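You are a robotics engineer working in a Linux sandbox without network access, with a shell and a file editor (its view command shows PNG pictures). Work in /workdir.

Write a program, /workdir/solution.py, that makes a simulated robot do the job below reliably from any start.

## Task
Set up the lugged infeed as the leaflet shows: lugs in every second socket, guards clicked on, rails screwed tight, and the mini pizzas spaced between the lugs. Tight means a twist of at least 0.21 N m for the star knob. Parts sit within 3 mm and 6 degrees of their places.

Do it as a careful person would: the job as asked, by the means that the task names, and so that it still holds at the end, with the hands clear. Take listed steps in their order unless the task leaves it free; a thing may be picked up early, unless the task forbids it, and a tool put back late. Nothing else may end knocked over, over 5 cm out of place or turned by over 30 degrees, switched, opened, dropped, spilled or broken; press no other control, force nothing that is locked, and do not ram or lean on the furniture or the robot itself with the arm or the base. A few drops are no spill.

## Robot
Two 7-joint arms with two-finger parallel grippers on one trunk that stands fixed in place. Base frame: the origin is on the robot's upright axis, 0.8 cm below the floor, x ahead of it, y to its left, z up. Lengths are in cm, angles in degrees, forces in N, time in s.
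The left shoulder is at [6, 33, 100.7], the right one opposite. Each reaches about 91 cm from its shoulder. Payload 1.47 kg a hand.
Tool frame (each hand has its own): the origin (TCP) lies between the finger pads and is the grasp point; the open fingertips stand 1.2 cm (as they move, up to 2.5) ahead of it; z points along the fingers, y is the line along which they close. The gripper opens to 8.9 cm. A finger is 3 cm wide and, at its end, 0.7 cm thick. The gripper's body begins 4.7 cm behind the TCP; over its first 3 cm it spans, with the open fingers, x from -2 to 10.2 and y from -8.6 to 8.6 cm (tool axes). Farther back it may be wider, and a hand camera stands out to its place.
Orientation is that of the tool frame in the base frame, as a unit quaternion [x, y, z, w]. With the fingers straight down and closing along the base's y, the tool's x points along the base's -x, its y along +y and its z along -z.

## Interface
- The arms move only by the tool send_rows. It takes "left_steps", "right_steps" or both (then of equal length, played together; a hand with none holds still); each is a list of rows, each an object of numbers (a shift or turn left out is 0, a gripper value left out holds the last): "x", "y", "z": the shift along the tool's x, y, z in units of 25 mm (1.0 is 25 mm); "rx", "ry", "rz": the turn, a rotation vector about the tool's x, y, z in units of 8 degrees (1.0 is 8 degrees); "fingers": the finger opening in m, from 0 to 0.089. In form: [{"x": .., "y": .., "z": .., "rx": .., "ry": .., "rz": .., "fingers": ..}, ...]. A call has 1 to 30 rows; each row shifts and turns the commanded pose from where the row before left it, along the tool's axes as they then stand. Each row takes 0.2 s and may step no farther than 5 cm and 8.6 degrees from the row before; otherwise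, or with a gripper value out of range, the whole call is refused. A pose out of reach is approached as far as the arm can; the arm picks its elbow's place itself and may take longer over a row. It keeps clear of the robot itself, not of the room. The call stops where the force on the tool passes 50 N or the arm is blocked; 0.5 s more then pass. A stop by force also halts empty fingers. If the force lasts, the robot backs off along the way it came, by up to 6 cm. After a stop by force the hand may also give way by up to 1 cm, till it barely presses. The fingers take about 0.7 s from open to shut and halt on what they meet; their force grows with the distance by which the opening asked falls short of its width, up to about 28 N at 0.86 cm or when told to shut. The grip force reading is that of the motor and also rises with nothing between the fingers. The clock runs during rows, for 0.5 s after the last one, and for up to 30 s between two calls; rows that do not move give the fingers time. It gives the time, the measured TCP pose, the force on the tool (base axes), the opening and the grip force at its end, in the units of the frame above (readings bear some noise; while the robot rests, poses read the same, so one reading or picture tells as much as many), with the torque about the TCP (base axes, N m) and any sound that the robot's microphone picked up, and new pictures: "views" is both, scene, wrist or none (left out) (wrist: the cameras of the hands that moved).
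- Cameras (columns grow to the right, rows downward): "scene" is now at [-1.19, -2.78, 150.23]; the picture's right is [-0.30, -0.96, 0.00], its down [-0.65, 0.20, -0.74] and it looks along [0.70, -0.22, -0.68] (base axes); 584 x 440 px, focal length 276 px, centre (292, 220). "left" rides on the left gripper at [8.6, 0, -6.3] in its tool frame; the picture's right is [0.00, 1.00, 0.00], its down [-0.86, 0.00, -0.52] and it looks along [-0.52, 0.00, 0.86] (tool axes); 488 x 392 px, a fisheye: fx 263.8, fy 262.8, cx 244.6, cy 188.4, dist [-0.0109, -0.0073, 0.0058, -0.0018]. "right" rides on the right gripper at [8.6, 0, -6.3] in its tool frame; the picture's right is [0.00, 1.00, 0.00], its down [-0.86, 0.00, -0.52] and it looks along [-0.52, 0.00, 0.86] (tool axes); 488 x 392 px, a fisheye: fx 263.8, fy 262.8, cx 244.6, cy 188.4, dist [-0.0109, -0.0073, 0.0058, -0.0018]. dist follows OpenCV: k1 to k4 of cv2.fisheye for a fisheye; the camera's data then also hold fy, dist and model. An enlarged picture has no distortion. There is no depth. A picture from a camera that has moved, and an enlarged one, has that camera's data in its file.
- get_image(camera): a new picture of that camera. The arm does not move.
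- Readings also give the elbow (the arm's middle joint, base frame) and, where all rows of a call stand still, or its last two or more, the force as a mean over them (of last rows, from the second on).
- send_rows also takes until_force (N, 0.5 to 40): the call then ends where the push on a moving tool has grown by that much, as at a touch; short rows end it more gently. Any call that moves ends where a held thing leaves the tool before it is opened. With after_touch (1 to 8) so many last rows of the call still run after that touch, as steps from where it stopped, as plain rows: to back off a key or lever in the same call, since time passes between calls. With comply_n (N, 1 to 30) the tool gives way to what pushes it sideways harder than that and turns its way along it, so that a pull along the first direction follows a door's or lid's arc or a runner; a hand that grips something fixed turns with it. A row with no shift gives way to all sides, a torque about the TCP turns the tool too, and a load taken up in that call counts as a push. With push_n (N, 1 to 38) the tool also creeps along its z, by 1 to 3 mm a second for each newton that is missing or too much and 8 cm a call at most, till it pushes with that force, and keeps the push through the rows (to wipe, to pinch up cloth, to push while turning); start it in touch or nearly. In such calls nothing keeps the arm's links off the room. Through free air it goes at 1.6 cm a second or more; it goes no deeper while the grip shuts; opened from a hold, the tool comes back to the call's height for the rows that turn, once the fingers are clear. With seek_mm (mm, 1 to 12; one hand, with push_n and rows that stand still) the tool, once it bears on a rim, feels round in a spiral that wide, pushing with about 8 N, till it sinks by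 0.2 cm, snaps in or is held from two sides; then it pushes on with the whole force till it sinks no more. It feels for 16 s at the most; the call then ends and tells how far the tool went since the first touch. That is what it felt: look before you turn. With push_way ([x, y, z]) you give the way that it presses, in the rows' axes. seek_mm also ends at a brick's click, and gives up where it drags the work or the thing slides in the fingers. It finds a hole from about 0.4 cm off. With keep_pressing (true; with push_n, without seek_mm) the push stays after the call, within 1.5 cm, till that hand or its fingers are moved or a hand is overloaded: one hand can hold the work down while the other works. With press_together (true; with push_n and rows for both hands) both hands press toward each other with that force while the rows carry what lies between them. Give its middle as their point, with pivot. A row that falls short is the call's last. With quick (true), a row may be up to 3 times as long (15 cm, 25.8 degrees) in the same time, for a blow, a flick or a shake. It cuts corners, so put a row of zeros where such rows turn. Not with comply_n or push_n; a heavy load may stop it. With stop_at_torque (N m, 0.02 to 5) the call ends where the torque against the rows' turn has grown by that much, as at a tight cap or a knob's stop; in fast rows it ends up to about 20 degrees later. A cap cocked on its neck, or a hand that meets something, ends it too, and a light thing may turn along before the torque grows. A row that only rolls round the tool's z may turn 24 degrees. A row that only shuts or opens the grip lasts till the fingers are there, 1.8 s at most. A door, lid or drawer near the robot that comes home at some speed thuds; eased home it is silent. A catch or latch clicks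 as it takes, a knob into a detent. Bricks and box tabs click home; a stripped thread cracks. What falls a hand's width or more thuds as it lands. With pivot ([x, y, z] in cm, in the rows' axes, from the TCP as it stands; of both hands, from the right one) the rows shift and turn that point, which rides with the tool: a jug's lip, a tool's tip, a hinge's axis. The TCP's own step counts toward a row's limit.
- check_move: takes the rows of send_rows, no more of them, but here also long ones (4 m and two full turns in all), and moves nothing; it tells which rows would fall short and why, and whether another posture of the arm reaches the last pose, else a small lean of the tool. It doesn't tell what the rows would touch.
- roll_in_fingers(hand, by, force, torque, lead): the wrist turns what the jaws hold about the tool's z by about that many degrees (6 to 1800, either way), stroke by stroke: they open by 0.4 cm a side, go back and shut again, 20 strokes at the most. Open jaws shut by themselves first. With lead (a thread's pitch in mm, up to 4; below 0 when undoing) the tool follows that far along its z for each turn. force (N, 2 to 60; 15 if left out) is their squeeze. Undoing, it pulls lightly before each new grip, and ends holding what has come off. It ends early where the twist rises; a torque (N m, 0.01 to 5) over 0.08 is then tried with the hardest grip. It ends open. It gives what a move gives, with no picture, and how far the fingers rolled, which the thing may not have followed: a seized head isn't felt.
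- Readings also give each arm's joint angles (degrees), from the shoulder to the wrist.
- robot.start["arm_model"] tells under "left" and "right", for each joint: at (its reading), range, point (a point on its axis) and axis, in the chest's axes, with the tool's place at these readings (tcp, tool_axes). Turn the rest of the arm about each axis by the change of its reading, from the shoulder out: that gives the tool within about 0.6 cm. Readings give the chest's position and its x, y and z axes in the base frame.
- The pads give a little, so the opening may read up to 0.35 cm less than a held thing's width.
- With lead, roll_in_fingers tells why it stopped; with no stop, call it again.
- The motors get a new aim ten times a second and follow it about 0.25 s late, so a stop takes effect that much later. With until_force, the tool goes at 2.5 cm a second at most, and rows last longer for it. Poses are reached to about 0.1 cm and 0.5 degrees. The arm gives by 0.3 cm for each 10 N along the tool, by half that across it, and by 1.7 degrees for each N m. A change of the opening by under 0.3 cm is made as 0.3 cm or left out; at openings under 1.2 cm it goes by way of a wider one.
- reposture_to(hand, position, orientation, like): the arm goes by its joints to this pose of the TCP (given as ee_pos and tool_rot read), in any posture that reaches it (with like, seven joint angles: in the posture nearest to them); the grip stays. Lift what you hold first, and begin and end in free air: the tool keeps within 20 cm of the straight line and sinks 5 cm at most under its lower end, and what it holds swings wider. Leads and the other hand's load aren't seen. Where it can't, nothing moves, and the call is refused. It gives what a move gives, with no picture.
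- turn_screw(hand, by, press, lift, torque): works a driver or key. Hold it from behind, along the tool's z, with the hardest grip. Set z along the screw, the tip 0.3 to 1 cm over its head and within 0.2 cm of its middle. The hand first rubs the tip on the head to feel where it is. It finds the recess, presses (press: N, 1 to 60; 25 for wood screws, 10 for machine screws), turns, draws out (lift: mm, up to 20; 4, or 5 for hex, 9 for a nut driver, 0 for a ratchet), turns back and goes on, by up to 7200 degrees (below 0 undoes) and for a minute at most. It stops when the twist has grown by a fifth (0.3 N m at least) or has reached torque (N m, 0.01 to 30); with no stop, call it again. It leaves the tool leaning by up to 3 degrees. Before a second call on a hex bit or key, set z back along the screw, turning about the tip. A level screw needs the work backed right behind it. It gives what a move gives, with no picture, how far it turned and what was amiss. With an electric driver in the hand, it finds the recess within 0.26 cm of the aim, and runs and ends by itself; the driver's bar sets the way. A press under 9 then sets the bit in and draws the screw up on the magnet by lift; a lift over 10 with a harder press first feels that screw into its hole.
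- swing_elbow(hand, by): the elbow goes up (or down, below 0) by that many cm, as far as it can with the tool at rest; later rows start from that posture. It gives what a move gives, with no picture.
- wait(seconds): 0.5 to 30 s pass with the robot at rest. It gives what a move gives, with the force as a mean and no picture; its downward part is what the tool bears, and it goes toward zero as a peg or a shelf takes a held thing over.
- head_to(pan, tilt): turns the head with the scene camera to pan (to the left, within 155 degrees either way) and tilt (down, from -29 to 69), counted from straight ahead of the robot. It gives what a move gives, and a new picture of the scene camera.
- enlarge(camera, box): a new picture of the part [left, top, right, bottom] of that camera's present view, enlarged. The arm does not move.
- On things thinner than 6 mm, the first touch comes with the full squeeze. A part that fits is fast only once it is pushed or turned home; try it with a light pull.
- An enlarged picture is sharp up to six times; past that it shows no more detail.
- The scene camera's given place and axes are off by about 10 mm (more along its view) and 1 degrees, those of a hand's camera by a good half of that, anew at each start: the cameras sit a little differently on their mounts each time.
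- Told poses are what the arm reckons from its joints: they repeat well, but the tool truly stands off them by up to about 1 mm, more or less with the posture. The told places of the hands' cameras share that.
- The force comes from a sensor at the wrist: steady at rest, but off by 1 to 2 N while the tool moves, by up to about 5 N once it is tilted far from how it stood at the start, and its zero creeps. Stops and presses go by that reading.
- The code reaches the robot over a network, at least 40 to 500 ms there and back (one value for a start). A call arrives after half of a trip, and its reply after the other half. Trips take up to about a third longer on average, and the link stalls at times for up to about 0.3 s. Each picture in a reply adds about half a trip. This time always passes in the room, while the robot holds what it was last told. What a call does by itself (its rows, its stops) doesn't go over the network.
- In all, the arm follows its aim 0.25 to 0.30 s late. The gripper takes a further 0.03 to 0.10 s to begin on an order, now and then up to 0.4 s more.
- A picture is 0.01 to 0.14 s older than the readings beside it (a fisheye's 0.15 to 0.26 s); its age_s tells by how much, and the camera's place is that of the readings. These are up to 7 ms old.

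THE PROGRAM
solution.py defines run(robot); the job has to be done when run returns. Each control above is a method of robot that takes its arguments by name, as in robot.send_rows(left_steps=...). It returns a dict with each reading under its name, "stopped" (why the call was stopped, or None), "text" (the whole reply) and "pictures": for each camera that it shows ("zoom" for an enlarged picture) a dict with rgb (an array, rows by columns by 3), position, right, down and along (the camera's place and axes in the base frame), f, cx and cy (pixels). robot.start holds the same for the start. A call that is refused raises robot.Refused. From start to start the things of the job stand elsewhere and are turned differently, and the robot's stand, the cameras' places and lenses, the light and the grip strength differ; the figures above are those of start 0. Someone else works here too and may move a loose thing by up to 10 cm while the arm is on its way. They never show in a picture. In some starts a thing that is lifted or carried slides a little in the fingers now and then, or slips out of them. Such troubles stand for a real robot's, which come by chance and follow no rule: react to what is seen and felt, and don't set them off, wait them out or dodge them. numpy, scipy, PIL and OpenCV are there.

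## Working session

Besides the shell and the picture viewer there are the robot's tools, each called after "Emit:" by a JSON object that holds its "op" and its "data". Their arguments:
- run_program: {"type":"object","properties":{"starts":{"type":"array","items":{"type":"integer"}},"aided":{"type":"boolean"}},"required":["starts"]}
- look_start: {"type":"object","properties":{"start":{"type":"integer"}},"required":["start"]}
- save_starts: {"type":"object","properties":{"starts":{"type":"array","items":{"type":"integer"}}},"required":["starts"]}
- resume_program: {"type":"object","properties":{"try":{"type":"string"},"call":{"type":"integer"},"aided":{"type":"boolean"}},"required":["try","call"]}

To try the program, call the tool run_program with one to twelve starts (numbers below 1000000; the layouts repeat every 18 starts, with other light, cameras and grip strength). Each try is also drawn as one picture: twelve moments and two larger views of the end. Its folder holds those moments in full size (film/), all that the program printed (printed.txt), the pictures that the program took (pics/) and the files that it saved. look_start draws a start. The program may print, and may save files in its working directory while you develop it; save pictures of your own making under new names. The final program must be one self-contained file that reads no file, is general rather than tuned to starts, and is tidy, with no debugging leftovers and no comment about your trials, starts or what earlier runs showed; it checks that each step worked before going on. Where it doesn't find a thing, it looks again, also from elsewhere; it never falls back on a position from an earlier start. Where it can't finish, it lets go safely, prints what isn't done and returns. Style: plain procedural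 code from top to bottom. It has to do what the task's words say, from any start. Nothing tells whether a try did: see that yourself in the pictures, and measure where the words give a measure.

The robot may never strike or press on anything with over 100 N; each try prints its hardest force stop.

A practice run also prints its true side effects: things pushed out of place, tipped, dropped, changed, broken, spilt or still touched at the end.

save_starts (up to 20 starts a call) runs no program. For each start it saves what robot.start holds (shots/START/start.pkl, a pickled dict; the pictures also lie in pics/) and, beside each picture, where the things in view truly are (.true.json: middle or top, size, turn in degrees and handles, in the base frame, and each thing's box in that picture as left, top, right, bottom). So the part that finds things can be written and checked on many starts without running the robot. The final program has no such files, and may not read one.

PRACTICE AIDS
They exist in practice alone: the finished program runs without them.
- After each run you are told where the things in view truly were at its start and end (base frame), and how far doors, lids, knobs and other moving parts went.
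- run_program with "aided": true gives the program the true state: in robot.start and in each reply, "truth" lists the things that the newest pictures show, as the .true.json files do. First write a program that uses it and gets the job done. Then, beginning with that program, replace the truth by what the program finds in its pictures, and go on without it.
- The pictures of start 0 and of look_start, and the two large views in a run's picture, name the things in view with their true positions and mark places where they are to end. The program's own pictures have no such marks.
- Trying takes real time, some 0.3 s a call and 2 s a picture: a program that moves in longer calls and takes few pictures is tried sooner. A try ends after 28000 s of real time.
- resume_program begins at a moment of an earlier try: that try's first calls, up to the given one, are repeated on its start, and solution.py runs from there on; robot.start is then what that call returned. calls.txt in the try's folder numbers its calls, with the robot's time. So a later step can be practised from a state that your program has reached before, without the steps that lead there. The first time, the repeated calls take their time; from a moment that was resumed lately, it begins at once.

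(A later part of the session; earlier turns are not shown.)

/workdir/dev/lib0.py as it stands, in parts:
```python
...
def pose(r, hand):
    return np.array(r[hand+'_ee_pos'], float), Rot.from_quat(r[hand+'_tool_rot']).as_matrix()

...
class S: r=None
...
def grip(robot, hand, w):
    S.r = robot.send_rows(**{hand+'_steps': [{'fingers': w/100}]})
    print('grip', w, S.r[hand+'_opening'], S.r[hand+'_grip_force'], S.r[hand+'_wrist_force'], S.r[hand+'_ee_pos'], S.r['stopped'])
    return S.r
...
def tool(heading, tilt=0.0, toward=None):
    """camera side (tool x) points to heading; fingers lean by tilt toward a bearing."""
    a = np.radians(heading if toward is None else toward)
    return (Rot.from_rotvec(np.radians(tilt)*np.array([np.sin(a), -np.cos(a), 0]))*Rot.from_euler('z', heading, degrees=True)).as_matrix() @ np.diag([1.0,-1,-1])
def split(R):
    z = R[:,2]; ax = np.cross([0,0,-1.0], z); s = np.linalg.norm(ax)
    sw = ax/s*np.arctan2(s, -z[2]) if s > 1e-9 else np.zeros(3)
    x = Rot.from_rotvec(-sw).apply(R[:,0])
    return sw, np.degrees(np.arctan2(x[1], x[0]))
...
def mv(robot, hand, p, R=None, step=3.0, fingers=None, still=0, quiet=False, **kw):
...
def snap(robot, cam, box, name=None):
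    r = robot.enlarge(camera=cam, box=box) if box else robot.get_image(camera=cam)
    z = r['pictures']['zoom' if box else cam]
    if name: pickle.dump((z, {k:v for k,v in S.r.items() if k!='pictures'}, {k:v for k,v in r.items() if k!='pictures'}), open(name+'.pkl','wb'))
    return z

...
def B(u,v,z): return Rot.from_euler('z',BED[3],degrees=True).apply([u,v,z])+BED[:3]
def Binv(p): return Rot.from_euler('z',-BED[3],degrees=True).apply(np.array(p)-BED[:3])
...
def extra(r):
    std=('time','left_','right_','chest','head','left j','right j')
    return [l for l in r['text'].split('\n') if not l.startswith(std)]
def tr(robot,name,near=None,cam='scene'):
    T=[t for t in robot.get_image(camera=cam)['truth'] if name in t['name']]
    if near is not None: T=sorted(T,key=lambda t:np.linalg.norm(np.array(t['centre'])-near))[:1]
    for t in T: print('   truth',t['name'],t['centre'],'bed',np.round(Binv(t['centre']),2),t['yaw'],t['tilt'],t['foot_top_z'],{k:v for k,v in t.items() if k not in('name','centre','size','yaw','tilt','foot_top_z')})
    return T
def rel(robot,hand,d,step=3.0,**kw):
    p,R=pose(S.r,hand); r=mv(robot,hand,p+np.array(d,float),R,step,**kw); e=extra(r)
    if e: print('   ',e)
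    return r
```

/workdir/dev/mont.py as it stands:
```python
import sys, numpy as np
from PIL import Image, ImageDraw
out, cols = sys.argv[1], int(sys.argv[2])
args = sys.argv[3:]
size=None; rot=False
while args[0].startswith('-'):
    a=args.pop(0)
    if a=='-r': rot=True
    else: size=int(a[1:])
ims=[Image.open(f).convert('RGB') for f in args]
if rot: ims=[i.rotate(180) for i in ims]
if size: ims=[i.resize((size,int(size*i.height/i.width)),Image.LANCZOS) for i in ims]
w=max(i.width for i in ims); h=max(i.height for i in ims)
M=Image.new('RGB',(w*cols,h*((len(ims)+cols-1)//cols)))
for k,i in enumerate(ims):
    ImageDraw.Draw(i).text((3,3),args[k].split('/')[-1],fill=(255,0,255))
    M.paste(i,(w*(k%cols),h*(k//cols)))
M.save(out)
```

```bash
cd /workdir; tail -3 runs/009_start0/calls.txt; cat > dev/e4.py <<'EOF'
def run(robot):
    np.set_printoptions(suppress=True)
    S.r = robot.start
    h='right'
    T=B(15,-6.55,3.45+1.5); R=tool(0)
    mv(robot,h,T+[0,0,3],R,fingers=4.4)
    for i in range(5):
        S.r=robot.send_rows(right_steps=[{'x':0.0}]); print('zero',np.round(pose(S.r,h)[0]-T-[0,0,3],2))
    for i in range(6):
        p,Q=pose(S.r,h); d=Q.T@(T+[0,0,3]-p)/2.5
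        S.r=robot.send_rows(right_steps=[dict(x=d[0],y=d[1],z=d[2])]); print('corr',np.round(pose(S.r,h)[0]-T-[0,0,3],2))
    for i in range(6):
        S.r=robot.send_rows(right_steps=[dict(x=.008)]); print('tiny',np.round(pose(S.r,h)[0]-T-[0,0,3],2))
    mv(robot,h,T,R)
    grip(robot,h,0)
    for a in [-4]*8+[2]*14+[3]*22:
        S.r=robot.send_rows(right_steps=[dict(rz=a/8)]); print(round(split(pose(S.r,h)[1])[1],1),S.r[h+'_torque'][2],S.r[h+'_wrist_force'],S.r[h+'_opening'],extra(S.r) or '')
    grip(robot,h,4.5); rel(robot,h,[0,0,8]); tr(robot,'knob',T,h)
    Z=np.array([52.5,-55.2,75.6]); R=tool(0)
    mv(robot,h,Z+[0,0,12],R,fingers=6.6); mv(robot,h,Z+[0,0,2.2+.25],R)
    for w in (5.1,4.7,4.3,3.9,3.5,3.0):
        grip(robot,h,w); S.r=robot.wait(seconds=.5); print(S.r[h+'_opening'],S.r[h+'_grip_force'],extra(S.r))
    snap(robot,h,[145,120,345,320])
    grip(robot,h,6.6); rel(robot,h,[0,0,10])
    h='left'; T=B(-28.98,0,2.3+2.43); R=tool(H+90)
    mv(robot,h,T+[0,0,8],R,fingers=1.5); mv(robot,h,T+[0,0,.5],R)
    for i in range(13):
        S.r=robot.send_rows(left_steps=[dict(z=.12/2.5)]); print(Binv(S.r[h+'_ee_pos']).round(2),S.r[h+'_wrist_force'],extra(S.r) or '')
    rel(robot,h,[0,0,8]); tr(robot,'guard',T,h)
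EOF
cat dev/lib0.py dev/e4.py > solution.py
```

```text
92 275.5 s roll_in_fingers
93 275.6 s get_image
94 277.1 s send_rows
```

Emit:
{"op": "resume_program", "data": {"try": "009_start0", "call": 94, "aided": true}}

```text
start 0: the program ran to its end; ended at 375 s after 101 calls; force stops 0; side effects: mini pizza broken; picture: runs/010_start0/film.png
truly, at the start (base frame, cm): pusher lug middle [61.8, 25.0, 77.7], turned -96.0 degrees; pusher lug middle [61.2, 20.0, 77.7], turned -96.0 degrees; pusher lug middle [66.2, 24.5, 77.7], turned -96.0 degrees; pusher lug middle [65.7, 19.5, 77.7], turned -96.0 degrees; pusher lug middle [70.7, 24.0, 77.7], turned -96.0 degrees; pusher lug middle [70.2, 19.0, 77.7], turned -96.0 degrees; guide rail middle [84.9, 6.4, 75.6], turned -88.0 degrees; guide rail middle [80.2, -40.2, 75.6], turned -96.0 degrees; pepperoni mini pizza middle [52.5, -55.2, 76.5], turned -105.0 degrees; spinach mini pizza middle [65.8, -67.2, 76.5], turned -55.0 degrees; pepperoni mini pizza middle [50.3, -62.9, 76.5], turned -5.0 degrees; spinach mini pizza middle [60.2, -57.3, 76.5], turned 45.0 degrees; pepperoni mini pizza middle [67.9, -59.4, 76.5], turned 95.0 degrees; sprocket guard middle [53.6, 5.3, 75.8], turned -97.0 degrees; sprocket guard middle [50.5, -31.0, 75.8], turned -33.0 degrees; star knob middle [54.0, -18.4, 76.2], turned -90.0 degrees
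truly, at the end (base frame, cm): pusher lug middle [61.8, 25.0, 77.7], turned -96.0 degrees; pusher lug middle [68.4, 7.2, 80.4], turned -96.0 degrees; pusher lug middle [66.2, 24.5, 77.7], turned -96.0 degrees; pusher lug middle [65.7, 19.5, 77.7], turned -96.0 degrees; pusher lug middle [70.7, 24.0, 77.7], turned -96.0 degrees; pusher lug middle [70.2, 19.0, 77.7], turned -96.0 degrees; guide rail middle [84.9, 6.4, 75.6], turned -88.0 degrees; guide rail middle [80.2, -40.2, 75.6], turned -96.0 degrees; pepperoni mini pizza middle [52.5, -55.4, 76.5], turned -104.0 degrees; spinach mini pizza middle [65.8, -67.2, 76.5], turned -55.0 degrees; pepperoni mini pizza middle [50.4, -62.9, 76.5], turned -5.0 degrees; spinach mini pizza middle [60.2, -57.3, 76.5], turned 45.0 degrees; pepperoni mini pizza middle [67.9, -59.5, 76.5], turned 95.0 degrees; sprocket guard middle [68.8, 11.1, 81.0], turned -96.0 degrees; sprocket guard middle [50.5, -31.0, 75.8], turned -33.0 degrees; star knob middle [57.6, -31.9, 81.7], turned -91.0 degrees
.28 
-42.7 0.47 [-0.2, -2.9, 0.1] 3.28 
-46.2 0.37 [-1.0, -1.2, 0.2] 3.28 
-49.5 0.34 [-2.2, -1.0, 0.1] 3.25 
-52.5 0.31 [-1.2, -2.4, 0.2] 3.19 
-55.8 0.16 [-1.8, -2.9, 0.1] 3.16 
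-58.3 0.27 [-0.1, -2.3, 0.2] 3.11 
-60.8 0.58 [-1.3, -3.0, 0.3] 3.08 
grip 4.5 4.48 0.0 [0.1, 0.2, 0.2] [57.68, -31.78, 84.43] None
mv right [ 57.68 -31.78  92.43] err [-0.1  -0.02  0.06] [ 0.   0.  -0.1] None F [0.2, 0.3, 0.0] J [ 116  -33 -103  109  -35   67   88] t 333.6
   truth star knob [57.6, -31.9, 81.7] bed [15.09 -6.53  2.15] -91.0 0 [80.3, 83.0] {}
mv right [ 52.5 -55.2  87.6] err [0.18 0.11 0.05] [ 0.   0.6 -0.3] None F [0.1, 0.2, 0.0] J [ 89 -50 -98 110 -53  72  10] t 337.0
mv right [ 52.5  -55.2   78.05] err [-0.06 -0.15  0.04] [-0.2 -0.2  0.2] None F [0.0, 0.2, 0.1] J [  93  -56 -109  113  -62   62   13] t 339.2
grip 5.1 5.12 0.8 [0.1, 0.3, 0.6] [52.44, -55.36, 78.11] None
5.12 1.2 []
grip 4.7 4.76 3.6 [-0.7, 0.3, 3.0] [52.45, -55.36, 78.14] None
4.76 2.9 []
grip 4.3 4.48 5.3 [-0.8, 0.3, 3.1] [52.45, -55.39, 78.17] None
4.48 5.6 []
grip 3.9 4.23 9.7 [-0.7, 0.4, 3.1] [52.45, -55.39, 78.2] None
4.23 9.5 []
grip 3.5 3.95 11.4 [-0.9, 0.2, 4.8] [52.48, -55.38, 78.21] None
3.95 11.5 []
grip 3.0 3.53 15.8 [0.2, 0.0, 4.4] [52.48, -55.38, 78.25] None
3.53 15.2 []
grip 6.6 6.61 0.1 [0.1, 0.3, 0.1] [52.45, -55.38, 78.25] None
mv right [ 52.45 -55.38  88.25] err [-0.03  0.01 -0.21] [ 0.  -0.  -0.1] None F [-0.2, -0.1, -0.2] J [ 88 -49 -98 111 -52  70   9] t 355.5
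mv left [68.86 11.2  92.28] err [-0.01  0.07  0.06] [-0.1  0.2 -0.1] None F [-0.4, -0.1, 0.1] J [ 19  43   0  62   0  75 103] t 360.0
mv left [68.86 11.2  84.78] err [ 0.01 -0.07 -0.06] [-0.1  0.1 -0.1] None F [-0.2, 0.1, 0.3] J [ 19  46   0  70   0  64 103] t 362.0
[-28.94   0.04   4.96] [-0.3, -0.1, 1.0] 
[-28.93   0.05   4.96] [-0.3, -0.4, 2.2] 
[-28.93   0.06   4.96] [-1.1, 0.0, 3.9] 
[-28.92   0.07   4.95] [-1.9, 0.3, 5.4] 
[-28.91   0.07   4.95] [-2.8, 0.5, 6.7] 
[-28.9    0.08   4.94] [-4.2, 1.2, 9.4] 
[-28.9    0.09   4.94] [-4.9, 1.4, 10.8] 
[-28.9    0.1    4.94] [-5.8, 1.6, 12.3] 
[-28.9    0.1    4.94] [-6.5, 2.0, 13.6] 
[-28.86   0.29   4.95] [-1.2, -0.2, 12.3] 
[-28.87   0.29   4.95] [-1.1, 0.4, 13.6] 
[-28.87   0.34   4.95] [-2.0, 0.5, 15.9] 
[-28.87   0.34   4.94] [-3.0, 0.7, 17.2] 
mv left [69.19 11.05 92.49] err [-0.18  0.08 -1.41] [0.  0.6 0.2] None F [0.3, 0.3, 0.8] J [ 20  43  -1  64   0  72 103] t 375.0
   truth sprocket guard [68.8, 11.1, 81.0] bed [-28.87  -0.05   1.45] -96.0 0 [80.0, 82.0] {}
```

```bash
cd /workdir; head -62 runs/010_start0/printed.txt | cut -c1-150
```

```text
mv right [ 57.59 -31.81  87.5 ] err [ 0.01  0.03 -0.06] [-0.2  0.1  0. ] None F [0.1, 0.4, 0.4] J [ 117  -46 -101  111  -49   68   34] t 278.4
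zero [ 0.01  0.   -0.04]
zero [ 0.01 -0.01 -0.03]
zero [ 0.01 -0.01 -0.03]
zero [ 0.01 -0.01 -0.03]
zero [ 0.01 -0.01 -0.03]
corr [ 0.01 -0.01 -0.03]
corr [ 0.01 -0.01 -0.03]
corr [-0.09  0.02  0.08]
corr [ 0.02 -0.03 -0.04]
corr [0.01 0.1  0.08]
corr [ 0.02 -0.03 -0.06]
tiny [ 0.03 -0.02 -0.04]
tiny [ 0.03 -0.02 -0.05]
tiny [ 0.11 -0.07 -0.03]
tiny [ 0.1  -0.06 -0.04]
tiny [ 0.1  -0.06 -0.04]
tiny [ 0.1  -0.06 -0.04]
mv right [ 57.59 -31.81  84.5 ] err [ 0.08  0.05 -0.06] [0.2 0.1 0. ] None F [0.1, 0.2, 0.4] J [ 118  -48 -104  112  -53   65   36] t 293.4
grip 0 3.08 28.1 [-1.6, -2.4, 1.3] [57.57, -31.87, 84.44] None
3.6 -0.29 [-1.0, -2.2, 0.8] 3.08 
7.7 -0.27 [-1.6, -2.7, 0.8] 3.08 
11.8 -0.22 [-1.5, -2.9, 0.8] 3.08 
15.7 -0.16 [-1.3, -2.6, 0.4] 3.08 
19.9 -0.12 [-1.2, -2.5, 0.8] 3.08 
24.0 -0.09 [-1.6, -2.7, 1.0] 3.08 
27.8 -0.04 [-1.5, -2.8, 0.5] 3.08 
31.8 -0.02 [-0.5, -2.6, 0.4] 3.08 
30.1 0.01 [-1.2, -3.1, 0.8] 3.08 
28.1 0.02 [-1.8, -3.0, 0.5] 3.08 
26.3 0.05 [-1.7, -2.7, 0.8] 3.08 
24.2 0.07 [-1.4, -3.0, 0.8] 3.08 
22.3 0.1 [-1.3, -2.8, 0.9] 3.08 
20.5 0.11 [-1.3, -2.9, 0.8] 3.08 
18.3 0.14 [-1.3, -3.1, 0.8] 3.08 
16.6 0.16 [-1.4, -3.2, 0.7] 3.08 
14.4 0.18 [-1.6, -3.2, 0.8] 3.08 
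12.6 0.2 [-1.7, -3.5, 1.0] 3.08 
10.4 0.24 [-1.6, -3.4, 1.0] 3.08 
8.6 0.24 [-1.3, -3.2, 1.0] 3.08 
6.7 0.27 [-1.2, -3.1, 0.8] 3.08 
4.7 0.3 [-1.2, -2.9, 0.6] 3.08 
1.7 0.29 [-1.5, -3.2, 0.8] 3.08 
-1.1 0.45 [-1.2, -3.4, 0.9] 3.08 
-3.3 0.81 [0.1, -3.4, 0.3] 3.11 
-6.4 0.74 [0.7, -3.4, 0.5] 3.16 
-9.3 0.71 [1.7, -3.3, 0.2] 3.19 
-12.7 0.61 [-1.5, -3.7, 1.3] 3.25 
-15.6 0.63 [2.3, -3.8, 0.2] 3.28 
-18.8 0.56 [-0.1, -3.5, 0.2] 3.28 
-21.8 0.52 [0.5, -3.1, 0.2] 3.28 
-25.0 0.46 [1.1, -3.1, 0.1] 3.28 
-28.0 0.46 [0.0, -3.2, 0.2] 3.28 
-31.0 0.56 [0.3, -3.0, 0.3] 3.25 
-33.7 0.61 [0.3, -3.2, 0.2] 3.28 
-36.8 0.58 [-0.4, -3.4, 0.1] 3.28 
-40.0 0.51 [-0.3, -2.9, 0.2] 3.28 
-42.7 0.47 [-0.2, -2.9, 0.1] 3.28 
-46.2 0.37 [-1.0, -1.2, 0.2] 3.28 
-49.5 0.34 [-2.2, -1.0, 0.1] 3.25 
-52.5 0.31 [-1.2, -2.4, 0.2] 3.19 
-55.8 0.16 [-1.8, -2.9, 0.1] 3.16 
```

```bash
cd /workdir; cat > dev/e5.py <<'EOF'
def railgrab(robot,h,c,yaw,t,side,w=2.6,off=0):
    Rr=Rot.from_euler('z',yaw,degrees=True).as_matrix()
    bar=np.array([c[0],c[1],74.8])+Rr@[off,1.95,0]
    R=tool(yaw+90+side*90,t,yaw+90); z=R[:,2]; a=np.radians(t)
    tip=bar+[0,0,(w/2+.7)*np.sin(a)+.12]
    tip+=Rr[:,1]*(0.75-tip[2]+74.8)*np.tan(a)
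    p=tip-2.5*z
    mv(robot,h,p-8*z,R,fingers=w); mv(robot,h,p-1*z,R); mv(robot,h,p,R,until_force=5)
    snap(robot,h,[145,120,345,320])
    q=p+z*0.6*np.tan(a)*.9
    S.r=robot.send_rows(**{h+'_steps':[dict(z=0.3*np.tan(a)*.9/2.5,fingers=(w-.6)/100),dict(x=0.0),dict(z=0.3*np.tan(a)*.9/2.5,fingers=(w-1.2)/100),dict(x=0.0)]})
    print(S.r[h+'_opening'],S.r[h+'_grip_force'],S.r[h+'_wrist_force'])
    grip(robot,h,0); snap(robot,h,[145,120,345,320]); tr(robot,'rail',bar,h)
    rel(robot,h,-3*z,step=.5); print(S.r[h+'_opening'],S.r[h+'_torque']); snap(robot,h,[145,120,345,320]); tr(robot,'rail',bar,h)
    rel(robot,h,[0,0,7],step=1.5); S.r=robot.wait(seconds=1); print(S.r[h+'_opening'],S.r[h+'_wrist_force'],S.r[h+'_torque']);tr(robot,'rail',bar,h)
def run(robot):
    np.set_printoptions(suppress=True)
    S.r = robot.start
    h='left'
    mv(robot,'right',[50,-45,100],tool(0))
    mv(robot,'left',[50,15,100],tool(0))
    G=np.array([53.6,5.3,76.8]); R=tool(83)
    mv(robot,h,G+[0,0,10],R,fingers=7); mv(robot,h,G+[0,0,1.0],R); grip(robot,h,0)
    rel(robot,h,[0,0,10])
    R=tool(H+90); T=B(-28.95,0,2.3+1.0)
    mv(robot,h,T+[0,0,4],R); rel(robot,h,[0,0,-2])
    rel(robot,h,[0,0,-2.5],step=.25,until_force=3); print(Binv(S.r[h+'_ee_pos']))
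    for f in (15,22,28,33,38):
        S.r=robot.send_rows(left_steps=[dict(x=0.0)]*6,push_n=f); print(f,Binv(S.r[h+'_ee_pos']).round(2),S.r[h+'_wrist_force'],S.r['time'],extra(S.r))
    print({k:v for k,v in S.r.items() if not k.startswith(('left','right','text','truth'))})
    rel(robot,h,[0,0,.1]); 
    grip(robot,h,6); rel(robot,h,[0,0,10]); tr(robot,'guard',T,h)
    mv(robot,'left',[60,20,100],tool(90))
    railgrab(robot,'right',[80.2,-40.2],-96,14,-1)
    mv(robot,'right',[55,-45,95],tool(-96)); tr(robot,'rail',[55,-45,95],'right')
    railgrab(robot,'left',[84.9,6.4],-88,38,1,off=-1)
    mv(robot,'left',[60,10,95],tool(92)); tr(robot,'rail',[60,10,95],'left'); snap(robot,'left',None)
EOF
cat dev/lib0.py dev/e5.py > solution.py
```

```text
(no output)
```

Emit:
{"op": "run_program", "data": {"starts": [0], "aided": true}}

```text
start 0: the program ran to its end; ended at 77 s after 52 calls; force stops 1, the hardest at 57 N; side effects: lug rail is still touched; picture: runs/011_start0/film.png
truly, at the start (base frame, cm): pusher lug middle [61.8, 25.0, 77.7], turned -96.0 degrees; pusher lug middle [61.2, 20.0, 77.7], turned -96.0 degrees; pusher lug middle [66.2, 24.5, 77.7], turned -96.0 degrees; pusher lug middle [65.7, 19.5, 77.7], turned -96.0 degrees; pusher lug middle [70.7, 24.0, 77.7], turned -96.0 degrees; pusher lug middle [70.2, 19.0, 77.7], turned -96.0 degrees; guide rail middle [84.9, 6.4, 75.6], turned -88.0 degrees; guide rail middle [80.2, -40.2, 75.6], turned -96.0 degrees; pepperoni mini pizza middle [52.5, -55.2, 76.5], turned -105.0 degrees; spinach mini pizza middle [65.8, -67.2, 76.5], turned -55.0 degrees; pepperoni mini pizza middle [50.3, -62.9, 76.5], turned -5.0 degrees; spinach mini pizza middle [60.2, -57.3, 76.5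], turned 45.0 degrees; pepperoni mini pizza middle [67.9, -59.4, 76.5], turned 95.0 degrees; sprocket guard middle [53.6, 5.3, 75.8], turned -97.0 degrees; sprocket guard middle [50.5, -31.0, 75.8], turned -33.0 degrees; star knob middle [54.0, -18.4, 76.2], turned -90.0 degrees
truly, at the end (base frame, cm): pusher lug middle [61.8, 25.0, 77.7], turned -96.0 degrees; pusher lug middle [61.2, 20.0, 77.7], turned -96.0 degrees; pusher lug middle [66.2, 24.5, 77.7], turned -96.0 degrees; pusher lug middle [65.7, 19.5, 77.7], turned -96.0 degrees; pusher lug middle [70.7, 24.0, 77.7], turned -96.0 degrees; pusher lug middle [70.2, 19.0, 77.7], turned -96.0 degrees; guide rail middle [84.9, 6.4, 75.6], turned -88.0 degrees; guide rail middle [53.1, -44.8, 92.6], turned -96.0 degrees; pepperoni mini pizza middle [52.5, -55.2, 76.5], turned -105.0 degrees; spinach mini pizza middle [65.8, -67.2, 76.5], turned -55.0 degrees; pepperoni mini pizza middle [50.3, -62.9, 76.5], turned -5.0 degrees; spinach mini pizza middle [60.2, -57.3, 76.5], turned 45.0 degrees; pepperoni mini pizza middle [67.9, -59.4, 76.5], turned 95.0 degrees; sprocket guard middle [68.8, 11.0, 80.8], turned -96.0 degrees; sprocket guard middle [50.5, -31.0, 75.8], turned -33.0 degrees; star knob middle [54.0, -18.4, 76.2], turned -90.0 degrees
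uide rail [80.2, -40.2, 75.6] bed [20.89 16.83 -3.95] -96.0 0 [74.8, 76.3] {}
mv right [ 80.87 -40.21  80.66] err [ 0.04 -0.04  0.08] [0. 0. 0.] None F [-0.1, -0.2, -2.7] J [ 12  64 -34  55  37  55  76] t 51.7
1.23 [0.03, 0.0, 0.01]
   truth guide rail [79.6, -40.2, 78.1] bed [20.96 16.24 -1.45] -96.0 11 [76.9, 79.3] {}
mv right [ 80.91 -40.25  87.74] err [-0.09 -0.06 -0.12] [-0.1  0.1 -0. ] None F [-0.2, -0.4, -3.3] J [ 11  60 -35  52  34  62  78] t 53.7
1.23 [-0.1, -0.3, -2.8] [0.03, -0.02, 0.02]
   truth guide rail [79.5, -40.2, 85.0] bed [20.97 16.14  5.45] -96.0 11 [83.8, 86.2] {}
mv right [ 55. -45.  95.] err [-0.01  0.08 -0.09] [ 0.2 -0.2 -0.2] None F [0.1, -0.1, -2.9] J [ 36  12 -53 111  11  62  74] t 58.9
   truth guide rail [53.1, -44.8, 92.6] bed [28.4  -9.61 13.05] -96.0 2 [91.7, 93.6] {}
mv left [79.88  7.23 84.43] err [-0.02  0.13  0.11] [-0.1  0.4 -0.3] None F [0.2, -0.2, 0.3] J [ 33  52 -18  76  -8  19 125] t 62.5
mv left [84.19  7.38 78.91] err [-0.96  0.04  1.59] [ 0.2 -0.   0.2] stopped in row 3 (left hand): the force on the tool passed its limit at 57 N (the readings are from after the stop); the commanded pose is now the measured one F [-0.2, -0.4, 1.3] J [ 30  64 -17  62  -7  21 125] t 63.8
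mv left [84.81  7.4  78.12] err [-1.45  0.07  2.37] [ 0.2 -0.   0.2] stopped in row 1 (left hand): the force on the tool changed by as much as was asked; the commanded pose now lies on the row's line, as far along as the tool got F [0.0, -0.1, 2.8] J [ 30  65 -17  61  -7  22 125] t 65.0
1.43 0.5 [-2.6, 0.3, 4.9]
grip 0 0.0 20.8 [0.0, 0.1, 0.2] [83.52, 7.5, 80.03] None
   truth guide rail [84.9, 6.4, 75.6] bed [-25.94  16.47  -3.95] -88.0 0 [74.8, 76.3] {}
mv left [81.67  7.44 82.39] err [ 0.02 -0.13 -0.09] [-0.   0.   0.1] None F [-0.3, 0.1, -0.2] J [ 32  59 -18  69  -7  20 125] t 70.6
    ['stops so far: 1, the hardest at 57 N']
0.0 [0.0, -0.05, -0.01]
   truth guide rail [84.9, 6.4, 75.6] bed [-25.94  16.47  -3.95] -88.0 0 [74.8, 76.3] {}
mv left [81.69  7.31 89.3 ] err [-0.1   0.01 -0.02] [0. 0. 0.] None F [0.1, -0.3, -0.5] J [ 32  52 -18  69  -7  26 122] t 72.7
    ['stops so far: 1, the hardest at 57 N']
0.0 [0.1, -0.2, -0.1] [0.03, 0.02, 0.02]
   truth guide rail [84.9, 6.4, 75.6] bed [-25.94  16.47  -3.95] -88.0 0 [74.8, 76.3] {}
mv left [60. 10. 95.] err [-0.09 -0.1  -0.07] [ 0.  -0.2 -0.2] None F [0.1, -0.1, 0.0] J [ 31  23  -9  89   4  67 113] t 76.8
   truth guide rail [84.9, 6.4, 75.6] bed [-25.94  16.47  -3.95] -88.0 0 [74.8, 76.3] {}
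```

```bash
cd /workdir/runs/011_start0; sed -n 5,34p printed.txt | sed 's/; the commanded pose now lies.*tool got//; s/ J \[.*\] t / t /' | cut -c1-420; Z=(pics/*_zoom.png); python3 /workdir/dev/mont.py /workdir/pics/m.png 4 ${Z[@]:0:4}
```

```text
grip 0 5.01 27.9 [-0.4, -0.3, 0.2] [53.47, 5.34, 77.85] None
mv left [53.47  5.34 87.85] err [-0.02  0.   -0.08] [0. 0. 0.] None F [-0.3, -0.1, -0.1] t 17.7
mv left [68.86 11.17 86.85] err [ 0.04 -0.07  0.09] [-0.2 -0.3 -0.4] None F [0.1, -0.5, 0.3] t 19.6
mv left [68.9  11.1  84.94] err [-0.06  0.05 -0.05] [0.2 0.2 0. ] None F [-0.2, 0.2, -1.0] t 20.5
mv left [68.84 11.15 82.39] err [ 0.04 -0.1   1.3 ] [-0.2  0.  -0. ] stopped in row 7 (left hand): the force on the tool changed by as much as was asked F [-0.4, -0.6, 0.2] t 22.6
    ["stopped in row 7 (left hand): the force on the tool changed by as much as was asked"]
[-28.83311136   0.03625243   4.14      ]
15 [-28.84   0.07   4.13] [-7.0, 0.6, 15.3] 24.4 []
22 [-28.83   0.06   4.08] [-12.2, 2.4, 22.6] 26.3 []
28 [-28.81   0.06   4.07] [-13.0, 2.7, 27.1] 28.1 []
33 [-28.77   0.04   2.8 ] [-18.1, 3.7, 29.3] 30.0 ['heard: snap']
38 [-28.75   0.03   2.62] [-23.8, 5.8, 38.5] 31.8 []
{'stopped': None, 'time': 31.8, 'chest position': [-0.15, 0.01, 100.71], 'chest axes': [[1.0, 0.0, 0.0014], [0.0, 1.0, 0.0], [-0.0014, 0.0, 1.0]], 'head pan, tilt': [-17.2, 42.6], 'pictures': {}}
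mv left [68.86 10.97 82.27] err [ 0.    0.   -0.09] [0. 0. 0.] None F [-23.0, 5.6, 37.4] t 32.6
grip 6 5.99 0.1 [-0.4, -0.1, 0.3] [68.85, 10.97, 82.18] None
mv left [68.85 10.97 92.18] err [ 0.    0.17 -2.65] [0. 0. 0.] None F [-0.2, -0.1, -0.2] t 36.8
   truth sprocket guard [68.8, 11.0, 80.8] bed [-28.77  -0.04   1.25] -96.0 0 [79.8, 81.8] {}
mv left [ 60.  20. 100.] err [ 0.06 -0.12 -0.03] [-0.  -0.2  0. ] None F [-0.1, -0.1, 0.2] t 39.5
mv right [ 79.65 -40.14  85.59] err [-0.04  0.    0.02] [ 0.   0.3 -0. ] None F [0.0, -0.2, -0.1] t 43.1
mv right [ 81.33 -40.32  78.8 ] err [ 0.06 -0.    0.  ] [-0.1 -0.3  0.1] None F [-0.2, -0.5, 0.4] t 44.4
mv right [ 81.57 -40.34  77.83] err [-0.02  0.   -0.06] [-0.1  0.3 -0.1] None F [-0.3, -0.6, 0.0] t 45.4
1.4 0.3 [0.6, -0.4, 0.8]
grip 0 1.4 26.4 [-0.1, -0.3, 2.4] [81.59, -40.29, 77.75] None
   truth guide rail [80.2, -40.2, 75.6] bed [20.89 16.83 -3.95] -96.0 0 [74.8, 76.3] {}
mv right [ 80.87 -40.21  80.66] err [ 0.04 -0.04  0.08] [0. 0. 0.] None F [-0.1, -0.2, -2.7] t 51.7
1.23 [0.03, 0.0, 0.01]
   truth guide rail [79.6, -40.2, 78.1] bed [20.96 16.24 -1.45] -96.0 11 [76.9, 79.3] {}
mv right [ 80.91 -40.25  87.74] err [-0.09 -0.06 -0.12] [-0.1  0.1 -0. ] None F [-0.2, -0.4, -3.3] t 53.7
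1.23 [-0.1, -0.3, -2.8] [0.03, -0.02, 0.02]
   truth guide rail [79.5, -40.2, 85.0] bed [20.97 16.14  5.45] -96.0 11 [83.8, 86.2] {}
```

View /workdir/pics/m.png

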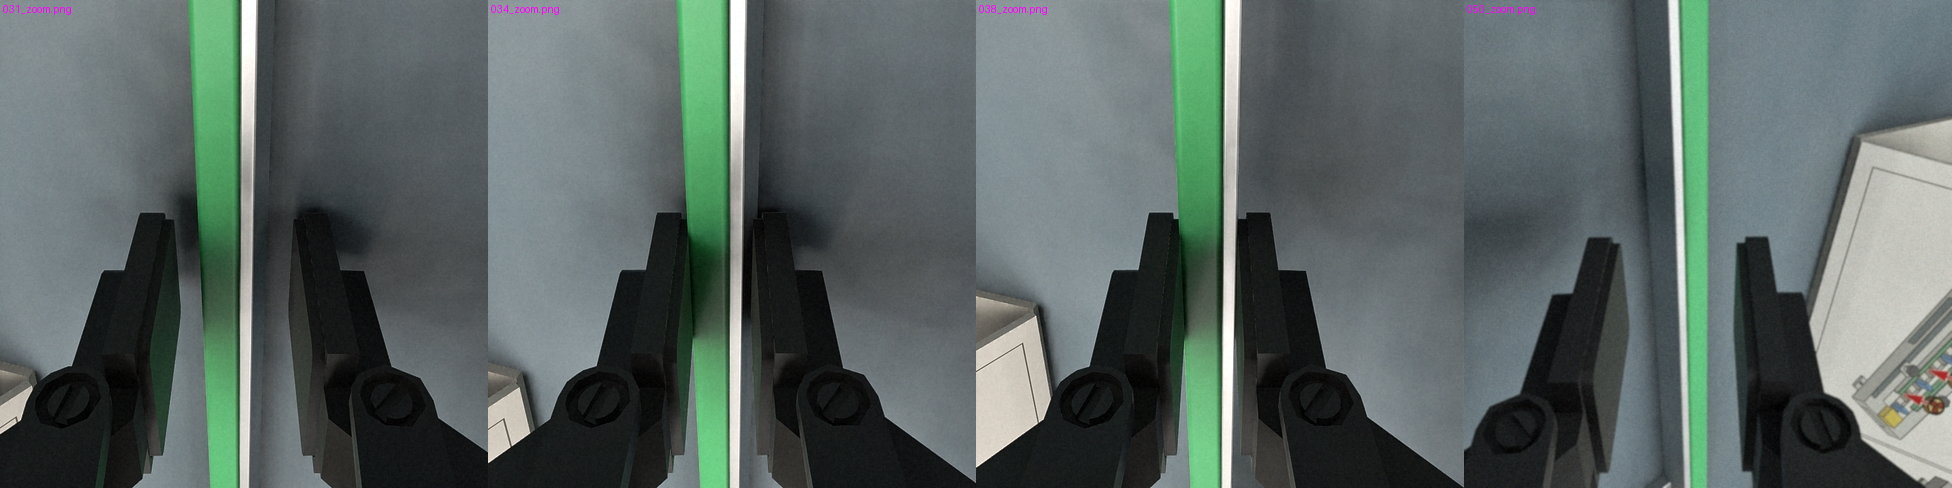

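```bash
mkdir -p /workdir/src; cd /workdir; cat > src/a_base.py <<'EOF'
"""Sets up the lugged infeed: lugs, guards, rails with their star knobs, then the pizzas.

Lengths are in cm, angles in degrees, poses are 4 x 4 matrices in the base frame.
The bed frame lies on top of the middle socket: x along the chain, y away from the robot.
A part's frame lies in the middle of its foot, with z up when it stands as it is fitted.
"""
from itertools import product
from types import SimpleNamespace

import cv2
import numpy as np
from numpy.linalg import inv, norm
from scipy import ndimage
from scipy.optimize import least_squares
from scipy.spatial.transform import Rotation

# The infeed, in the bed frame.
TABLE_Z = -4.7
DECK_Z = 0.3
BED_HALF = (31.1, 8.45)
SOCKET_XS = np.arange(-25.0, 26.0, 5.0)
BLOCK_X = 28.9
STUD_X, STUD_Y, STUD_TOP = 15.0, 6.55, 1.6

# The robot.
SHOULDERS = {"left": (6.0, 33.0, 100.7), "right": (6.0, -33.0, 100.7)}
WRIST_BACK, WRIST_SIDE = 24.7, 7.6
MAX_STRETCH = 64.0
FULL_OPENING = 8.9
UP = np.array([0.0, 0.0, 1.0])


class Unfinished(Exception):
    """A step of the job could not be done."""


# ---------------------------------------------------------------- poses

def wrap(angle, period=360.0):
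    return (angle + period / 2) % period - period / 2


def frame(position=(0, 0, 0), turn=(0, 0, 0)):
    """The pose at a position, turned by a rotation vector."""
    pose = np.eye(4)
    pose[:3, :3] = cv2.Rodrigues(np.radians(np.array(turn, float)))[0]
    pose[:3, 3] = position
    return pose


def upright(position, yaw=0.0):
    return frame(position, (0, 0, yaw))


def shifted(pose, shift):
    return frame(shift) @ pose


def raised(pose, height):
    return shifted(pose, height * UP)


def turned(pose, turn, about):
    """The pose turned by a rotation vector (base axes) about a point."""
    return frame(about, turn) @ frame(-np.asarray(about)) @ pose


def apply(pose, points):
    return np.asarray(points, float) @ pose[:3, :3].T + pose[:3, 3]


def turn_of(pose):
    return Rotation.from_matrix(pose[:3, :3]).as_rotvec(degrees=True)


def bearing(vector):
    return np.degrees(np.arctan2(vector[1], vector[0]))


def yaw_of(pose):
    return bearing(pose[:3, 0])


def tilt_of(pose):
    return np.degrees(np.arccos(np.clip(pose[2, 2], -1, 1)))


def lean(tilt, toward):
    """The rotation vector that swings hanging fingers out toward a bearing."""
    return tilt * np.array([np.sin(np.radians(toward)), -np.cos(np.radians(toward)), 0.0])


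def tool_pose(position, heading, swing=(0, 0, 0)):
    """Fingers down, with the camera side toward the heading, then swung."""
    return frame(position, swing) @ upright((0, 0, 0), heading) @ np.diag([1.0, -1.0, -1.0, 1.0])


def heading_and_swing(pose):
    axis = np.cross(-UP, pose[:3, 2])
    swing = axis / max(norm(axis), 1e-9) * np.degrees(np.arctan2(norm(axis), -pose[2, 2]))
    return yaw_of(frame(turn=-swing) @ pose), swing


def box(x, y, z):
    """The corners of a box; a single number is a half width."""
    return np.array(list(product(*[(-s, s) if np.isscalar(s) else s for s in (x, y, z)])), float)


# ---------------------------------------------------------------- moving an arm

def make_arm(robot, name):
    arm = SimpleNamespace(robot=robot, name=name, shoulder=np.array(SHOULDERS[name]),
                          lens=robot.start["pictures"][name], mount=np.eye(4), parked=False)
    take_readings(arm, robot.start)
    arm.aim = arm.pose
    arm.camera = inv(arm.pose) @ told_pose(arm.lens)
    arm.gain = np.ones(3)
    return arm


def take_readings(arm, reply):
    turn = Rotation.from_quat(reply[arm.name + "_tool_rot"]).as_rotvec(degrees=True)
    arm.pose = frame(reply[arm.name + "_ee_pos"], turn)
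    arm.force = np.array(reply[arm.name + "_wrist_force"])
    arm.torque = np.array(reply[arm.name + "_torque"])
    arm.opening = reply[arm.name + "_opening"]
    arm.squeeze = reply[arm.name + "_grip_force"]
    arm.joints = reply[arm.name + "_joint angles"]
    arm.stopped = reply["stopped"]
    arm.text = reply["text"]


def tip_ahead(opening):
    """How far the fingertips stand ahead of the TCP."""
    return np.sqrt(5.5 ** 2 - (opening / 2 - 0.9) ** 2) - 3.0


def outward(arm, point):
    return bearing(point - arm.shoulder)


def stretch(arm, pose):
    """The least distance from shoulder to wrist with the tool at this pose."""
    to_wrist = apply(pose, (0, 0, -WRIST_BACK)) - arm.shoulder
    along = to_wrist @ pose[:3, 2]
    return np.hypot(along, norm(to_wrist - along * pose[:3, 2]) - WRIST_SIDE)


def reaches(arm, *poses):
    return all(stretch(arm, pose) <= MAX_STRETCH for pose in poses)


def within_reach(arm, pose):
    """The pose, leant outward as little as the arm needs to get there."""
    position = pose[:3, 3]
    options = [turned(pose, lean(tilt, outward(arm, position)), position) for tilt in range(60)]
    return min(options, key=lambda option: max(stretch(arm, option), MAX_STRETCH + 0.1))


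def line(start, end, step=3.5, spin=None):
    """Poses in steps of a row from one pose to another; spin is the change of heading."""
    (heading, swing), (last_heading, last_swing) = heading_and_swing(start), heading_and_swing(end)
    spin = wrap(last_heading - heading) if spin is None else spin
    way = end[:3, 3] - start[:3, 3]
    count = int(np.ceil(max(1, norm(way) / step, (abs(spin) + norm(last_swing - swing)) / 8.3)))
    return [tool_pose(start[:3, 3] + t * way, heading + t * spin, swing + t * (last_swing - swing))
            for t in np.arange(1, count + 1) / count]


def send(arm, poses, opening=None, **options):
    """Drives the tool through the poses, a row each. False if the arm was stopped."""
    for first in range(0, len(poses), 30):
        path = [arm.aim] + poses[first:first + 30]
        steps = [inv(a) @ b for a, b in zip(path, path[1:])]
        rows = [dict(zip(("x", "y", "z", "rx", "ry", "rz"),
                         np.r_[step[:3, 3] / 2.5, turn_of(step) / 8].round(6).tolist()))
                for step in steps]
        if opening is not None and first == 0:
            rows[0]["fingers"] = round(float(np.clip(opening, 0, FULL_OPENING)) / 100, 5)
        take_readings(arm, arm.robot.send_rows(**{arm.name + "_steps": rows}, **options))
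        arm.parked = False
        arm.aim = arm.pose if arm.stopped or "push_n" in options else path[-1]
        if arm.stopped:
            return False
    return True


def move(arm, pose, step=3.5, **options):
    return send(arm, line(arm.aim, pose, step), **options)


def grip(arm, opening):
    send(arm, [arm.aim], opening)


def is_at(arm, pose, distance=0.25, angle=1.0):
    miss = inv(pose) @ arm.pose
    return norm(miss[:3, 3]) < distance and norm(turn_of(miss)) < angle


def wrist_spin(arm, pose):
    """The change of heading toward a pose that keeps the last joint inside its range."""
    roll = arm.joints[6] * (1 if arm.name == "left" else -1)
    roll -= wrap(outward(arm, pose[:3, 3]) - outward(arm, arm.aim[:3, 3]))
    spin = wrap(heading_and_swing(pose)[0] - heading_and_swing(arm.aim)[0])
    return spin if abs(spin) < 20 else wrap(roll + spin) - roll


def travel(arm, pose, height, opening=None, step=3.5):
    """Goes up to a height, across and down to the pose."""
    start = raised(arm.aim, max(0.0, height - arm.aim[2, 3]))
    end = raised(pose, max(0.0, height - pose[2, 3]))
    corners = [arm.aim] + [within_reach(arm, corner) for corner in
                           [start] + line(start, end, step, wrist_spin(arm, pose))] + [pose]
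    path = [row for a, b in zip(corners, corners[1:]) for row in line(a, b, step + 0.01)]
    return send(arm, path + [pose], opening)


def told_pose(picture):
    axes = np.column_stack([picture["right"], picture["down"], picture["along"]])
    return frame(picture["position"], Rotation.from_matrix(axes).as_rotvec(degrees=True))
EOF
cat > dev/e6.py <<'EOF'
import pickle
def run(robot):
    np.set_printoptions(suppress=True,precision=2,linewidth=200)
    arms={n:make_arm(robot,n) for n in SHOULDERS}
    T=robot.start['truth']; Lg=np.array([t['centre'] for t in T if t['name']=='pusher lug']); yaw=T[0]['yaw']
    bed=upright(apply(upright(Lg.mean(0),yaw),[39.45,4.05,1.8]),yaw); H=yaw+90; DATA=[]
    def shot(arm,tag,box=None):
        r=robot.enlarge(camera=arm.name,box=box) if box else robot.get_image(camera=arm.name)
        DATA.append(dict(tag=tag,hand=arm.name,pic=list(r['pictures'].values())[0],truth=r['truth'],pose=arm.pose,opening=arm.opening,camera=arm.camera))
        return r['truth']
    def viewpose(arm,pt,dist,heading,tilt):
        P=tool_pose((0,0,0),heading,lean(tilt,heading)); P[:3,3]=pt-apply(P@arm.camera,(0,-.1*dist,dist)); return within_reach(arm,P)
    def park(arm):
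        a=outward(arm,bed[:3,3])+(75 if arm.name=='left' else -75)
        travel(arm,tool_pose(apply(upright(arm.shoulder,a),(56,0,-2)),a),97)
    def best(p): return min(arms.values(),key=lambda a:norm(a.shoulder-p))
    for a in arms.values():
        if norm(a.shoulder-bed[:3,3])<85 or a.name=='right': park(a); print(a.name,a.joints,a.stopped)
    sc=robot.get_image(camera='scene'); pic=sc['pictures']['scene']; d=apply(bed,(0,40,8))-pic['position']; u=pic['cx']+pic['f']*(d@pic['right'])/(d@pic['along']); v=pic['cy']+pic['f']*(d@pic['down'])/(d@pic['along'])
    T=robot.enlarge(camera='scene',box=[int(u-70),int(v-52),int(u+70),int(v+52)])
    T=robot.enlarge(camera='scene',box=[int(u-150),int(v-20),int(u+30),int(v+150)])['truth']+robot.enlarge(camera='scene',box=[int(u-10),int(v-20),int(u+170),int(v+150)])['truth']+robot.start['truth']
    for side in (-1,1):
        arm=best(apply(bed,(side*25,0,0)))
        for tag,pt,dist,h,t,bx in (('wide',(side*15,0,0),28,H,31,None),('wide',(side*38,2,TABLE_Z),33,H,31,None),('wide',(side*22,-14,TABLE_Z),31,H,31,None),('cal',(side*17,0,0),19,H,25,[95,30,395,290]),('cal',(side*17,0,0),19,H-90,5,[115,10,375,290]),('cal',(side*17,0,0),19,H+90,5,[115,10,375,290])):
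            travel(arm,viewpose(arm,apply(bed,pt),dist,h,t),bed[2,3]+8,8.9); shot(arm,tag,bx)
            if arm.stopped or not is_at(arm,arm.aim): print('  view',tag,arm.stopped,arm.joints,arm.pose[:3,3]-arm.aim[:3,3])
        for name,w0,w1,tip,per in ((('lug',2.6,0,.3,360),('guard',7,0,-.4,180),('knob',5,0,.2,60)) if side<0 else (('pizza',6.8,4.85,-.6,1),('knob',5,0,.2,60),('guard',7,0,-.4,180))):
            ref=apply(bed,(side*35,-10,0))
            near=lambda T,ref:min([t for t in T if name in t['name']],key=lambda t:norm(t['centre']-ref),default=None)
            t=near(T,ref)
            if t is None: continue
            for k,hh in enumerate((10,3.5)):
                y=t['yaw']+(0 if name=='guard' else 90); h=H+wrap(y-H,per)
                if name=='knob': h=H+side*90+wrap(y-H-side*90,60)
                G=tool_pose(t['centre']+(tip+tip_ahead(w0-2))*UP,h)
                travel(arm,raised(G,hh),bed[2,3]+8 if k==0 else 0,w0)
                t2=near(shot(arm,name+str(k),[125,60,365,300] if k else None),np.array(t['centre'])) or t
                if norm(np.array(t2['centre'])-t['centre'])>.15: print('  MOVED',name,k,t['centre'],t['yaw'],t2['centre'],t2['yaw'])
                t=t2
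            G=tool_pose(t['centre']+(tip+tip_ahead(w0-2))*UP,h)
            move(arm,raised(G,3.5)); move(arm,G,until_force=6)
            if arm.stopped or not is_at(arm,G): print('  down',name,arm.stopped,arm.joints,arm.pose[:3,3]-G[:3,3])
            grip(arm,w1); out=[]; c0=apply(inv(arm.pose),t['centre'])
            shot(arm,name+'grip',[155,130,335,310])
            for dst in (raised(G,9),shifted(G,bed[:3,:3]@[-side*14,3,9]),raised(G,9)):
                move(arm,dst,2.5); hd=[l for l in arm.text.split('\n') if l.startswith('heard')]
                t2=near(shot(arm,name+'held',[155,130,335,310]),apply(arm.pose,c0))
                dd=None if t2 is None else apply(inv(arm.pose),t2['centre'])-c0
                if dd is None or norm(dd)>.2 or arm.stopped or t2['tilt']>1: print('  SLIP',name,len(out),dd,t2 and t2['tilt'],arm.opening,arm.squeeze,arm.stopped,hd)
                out.append(dd)
            move(arm,raised(G,2)); move(arm,G,until_force=4); grip(arm,w0); move(arm,raised(G,9))
        park(arm)
    pickle.dump((bed,DATA),open('data.pkl','wb'))
EOF
cat src/a_base.py dev/e6.py > solution.py
```

```text
(no output)
```

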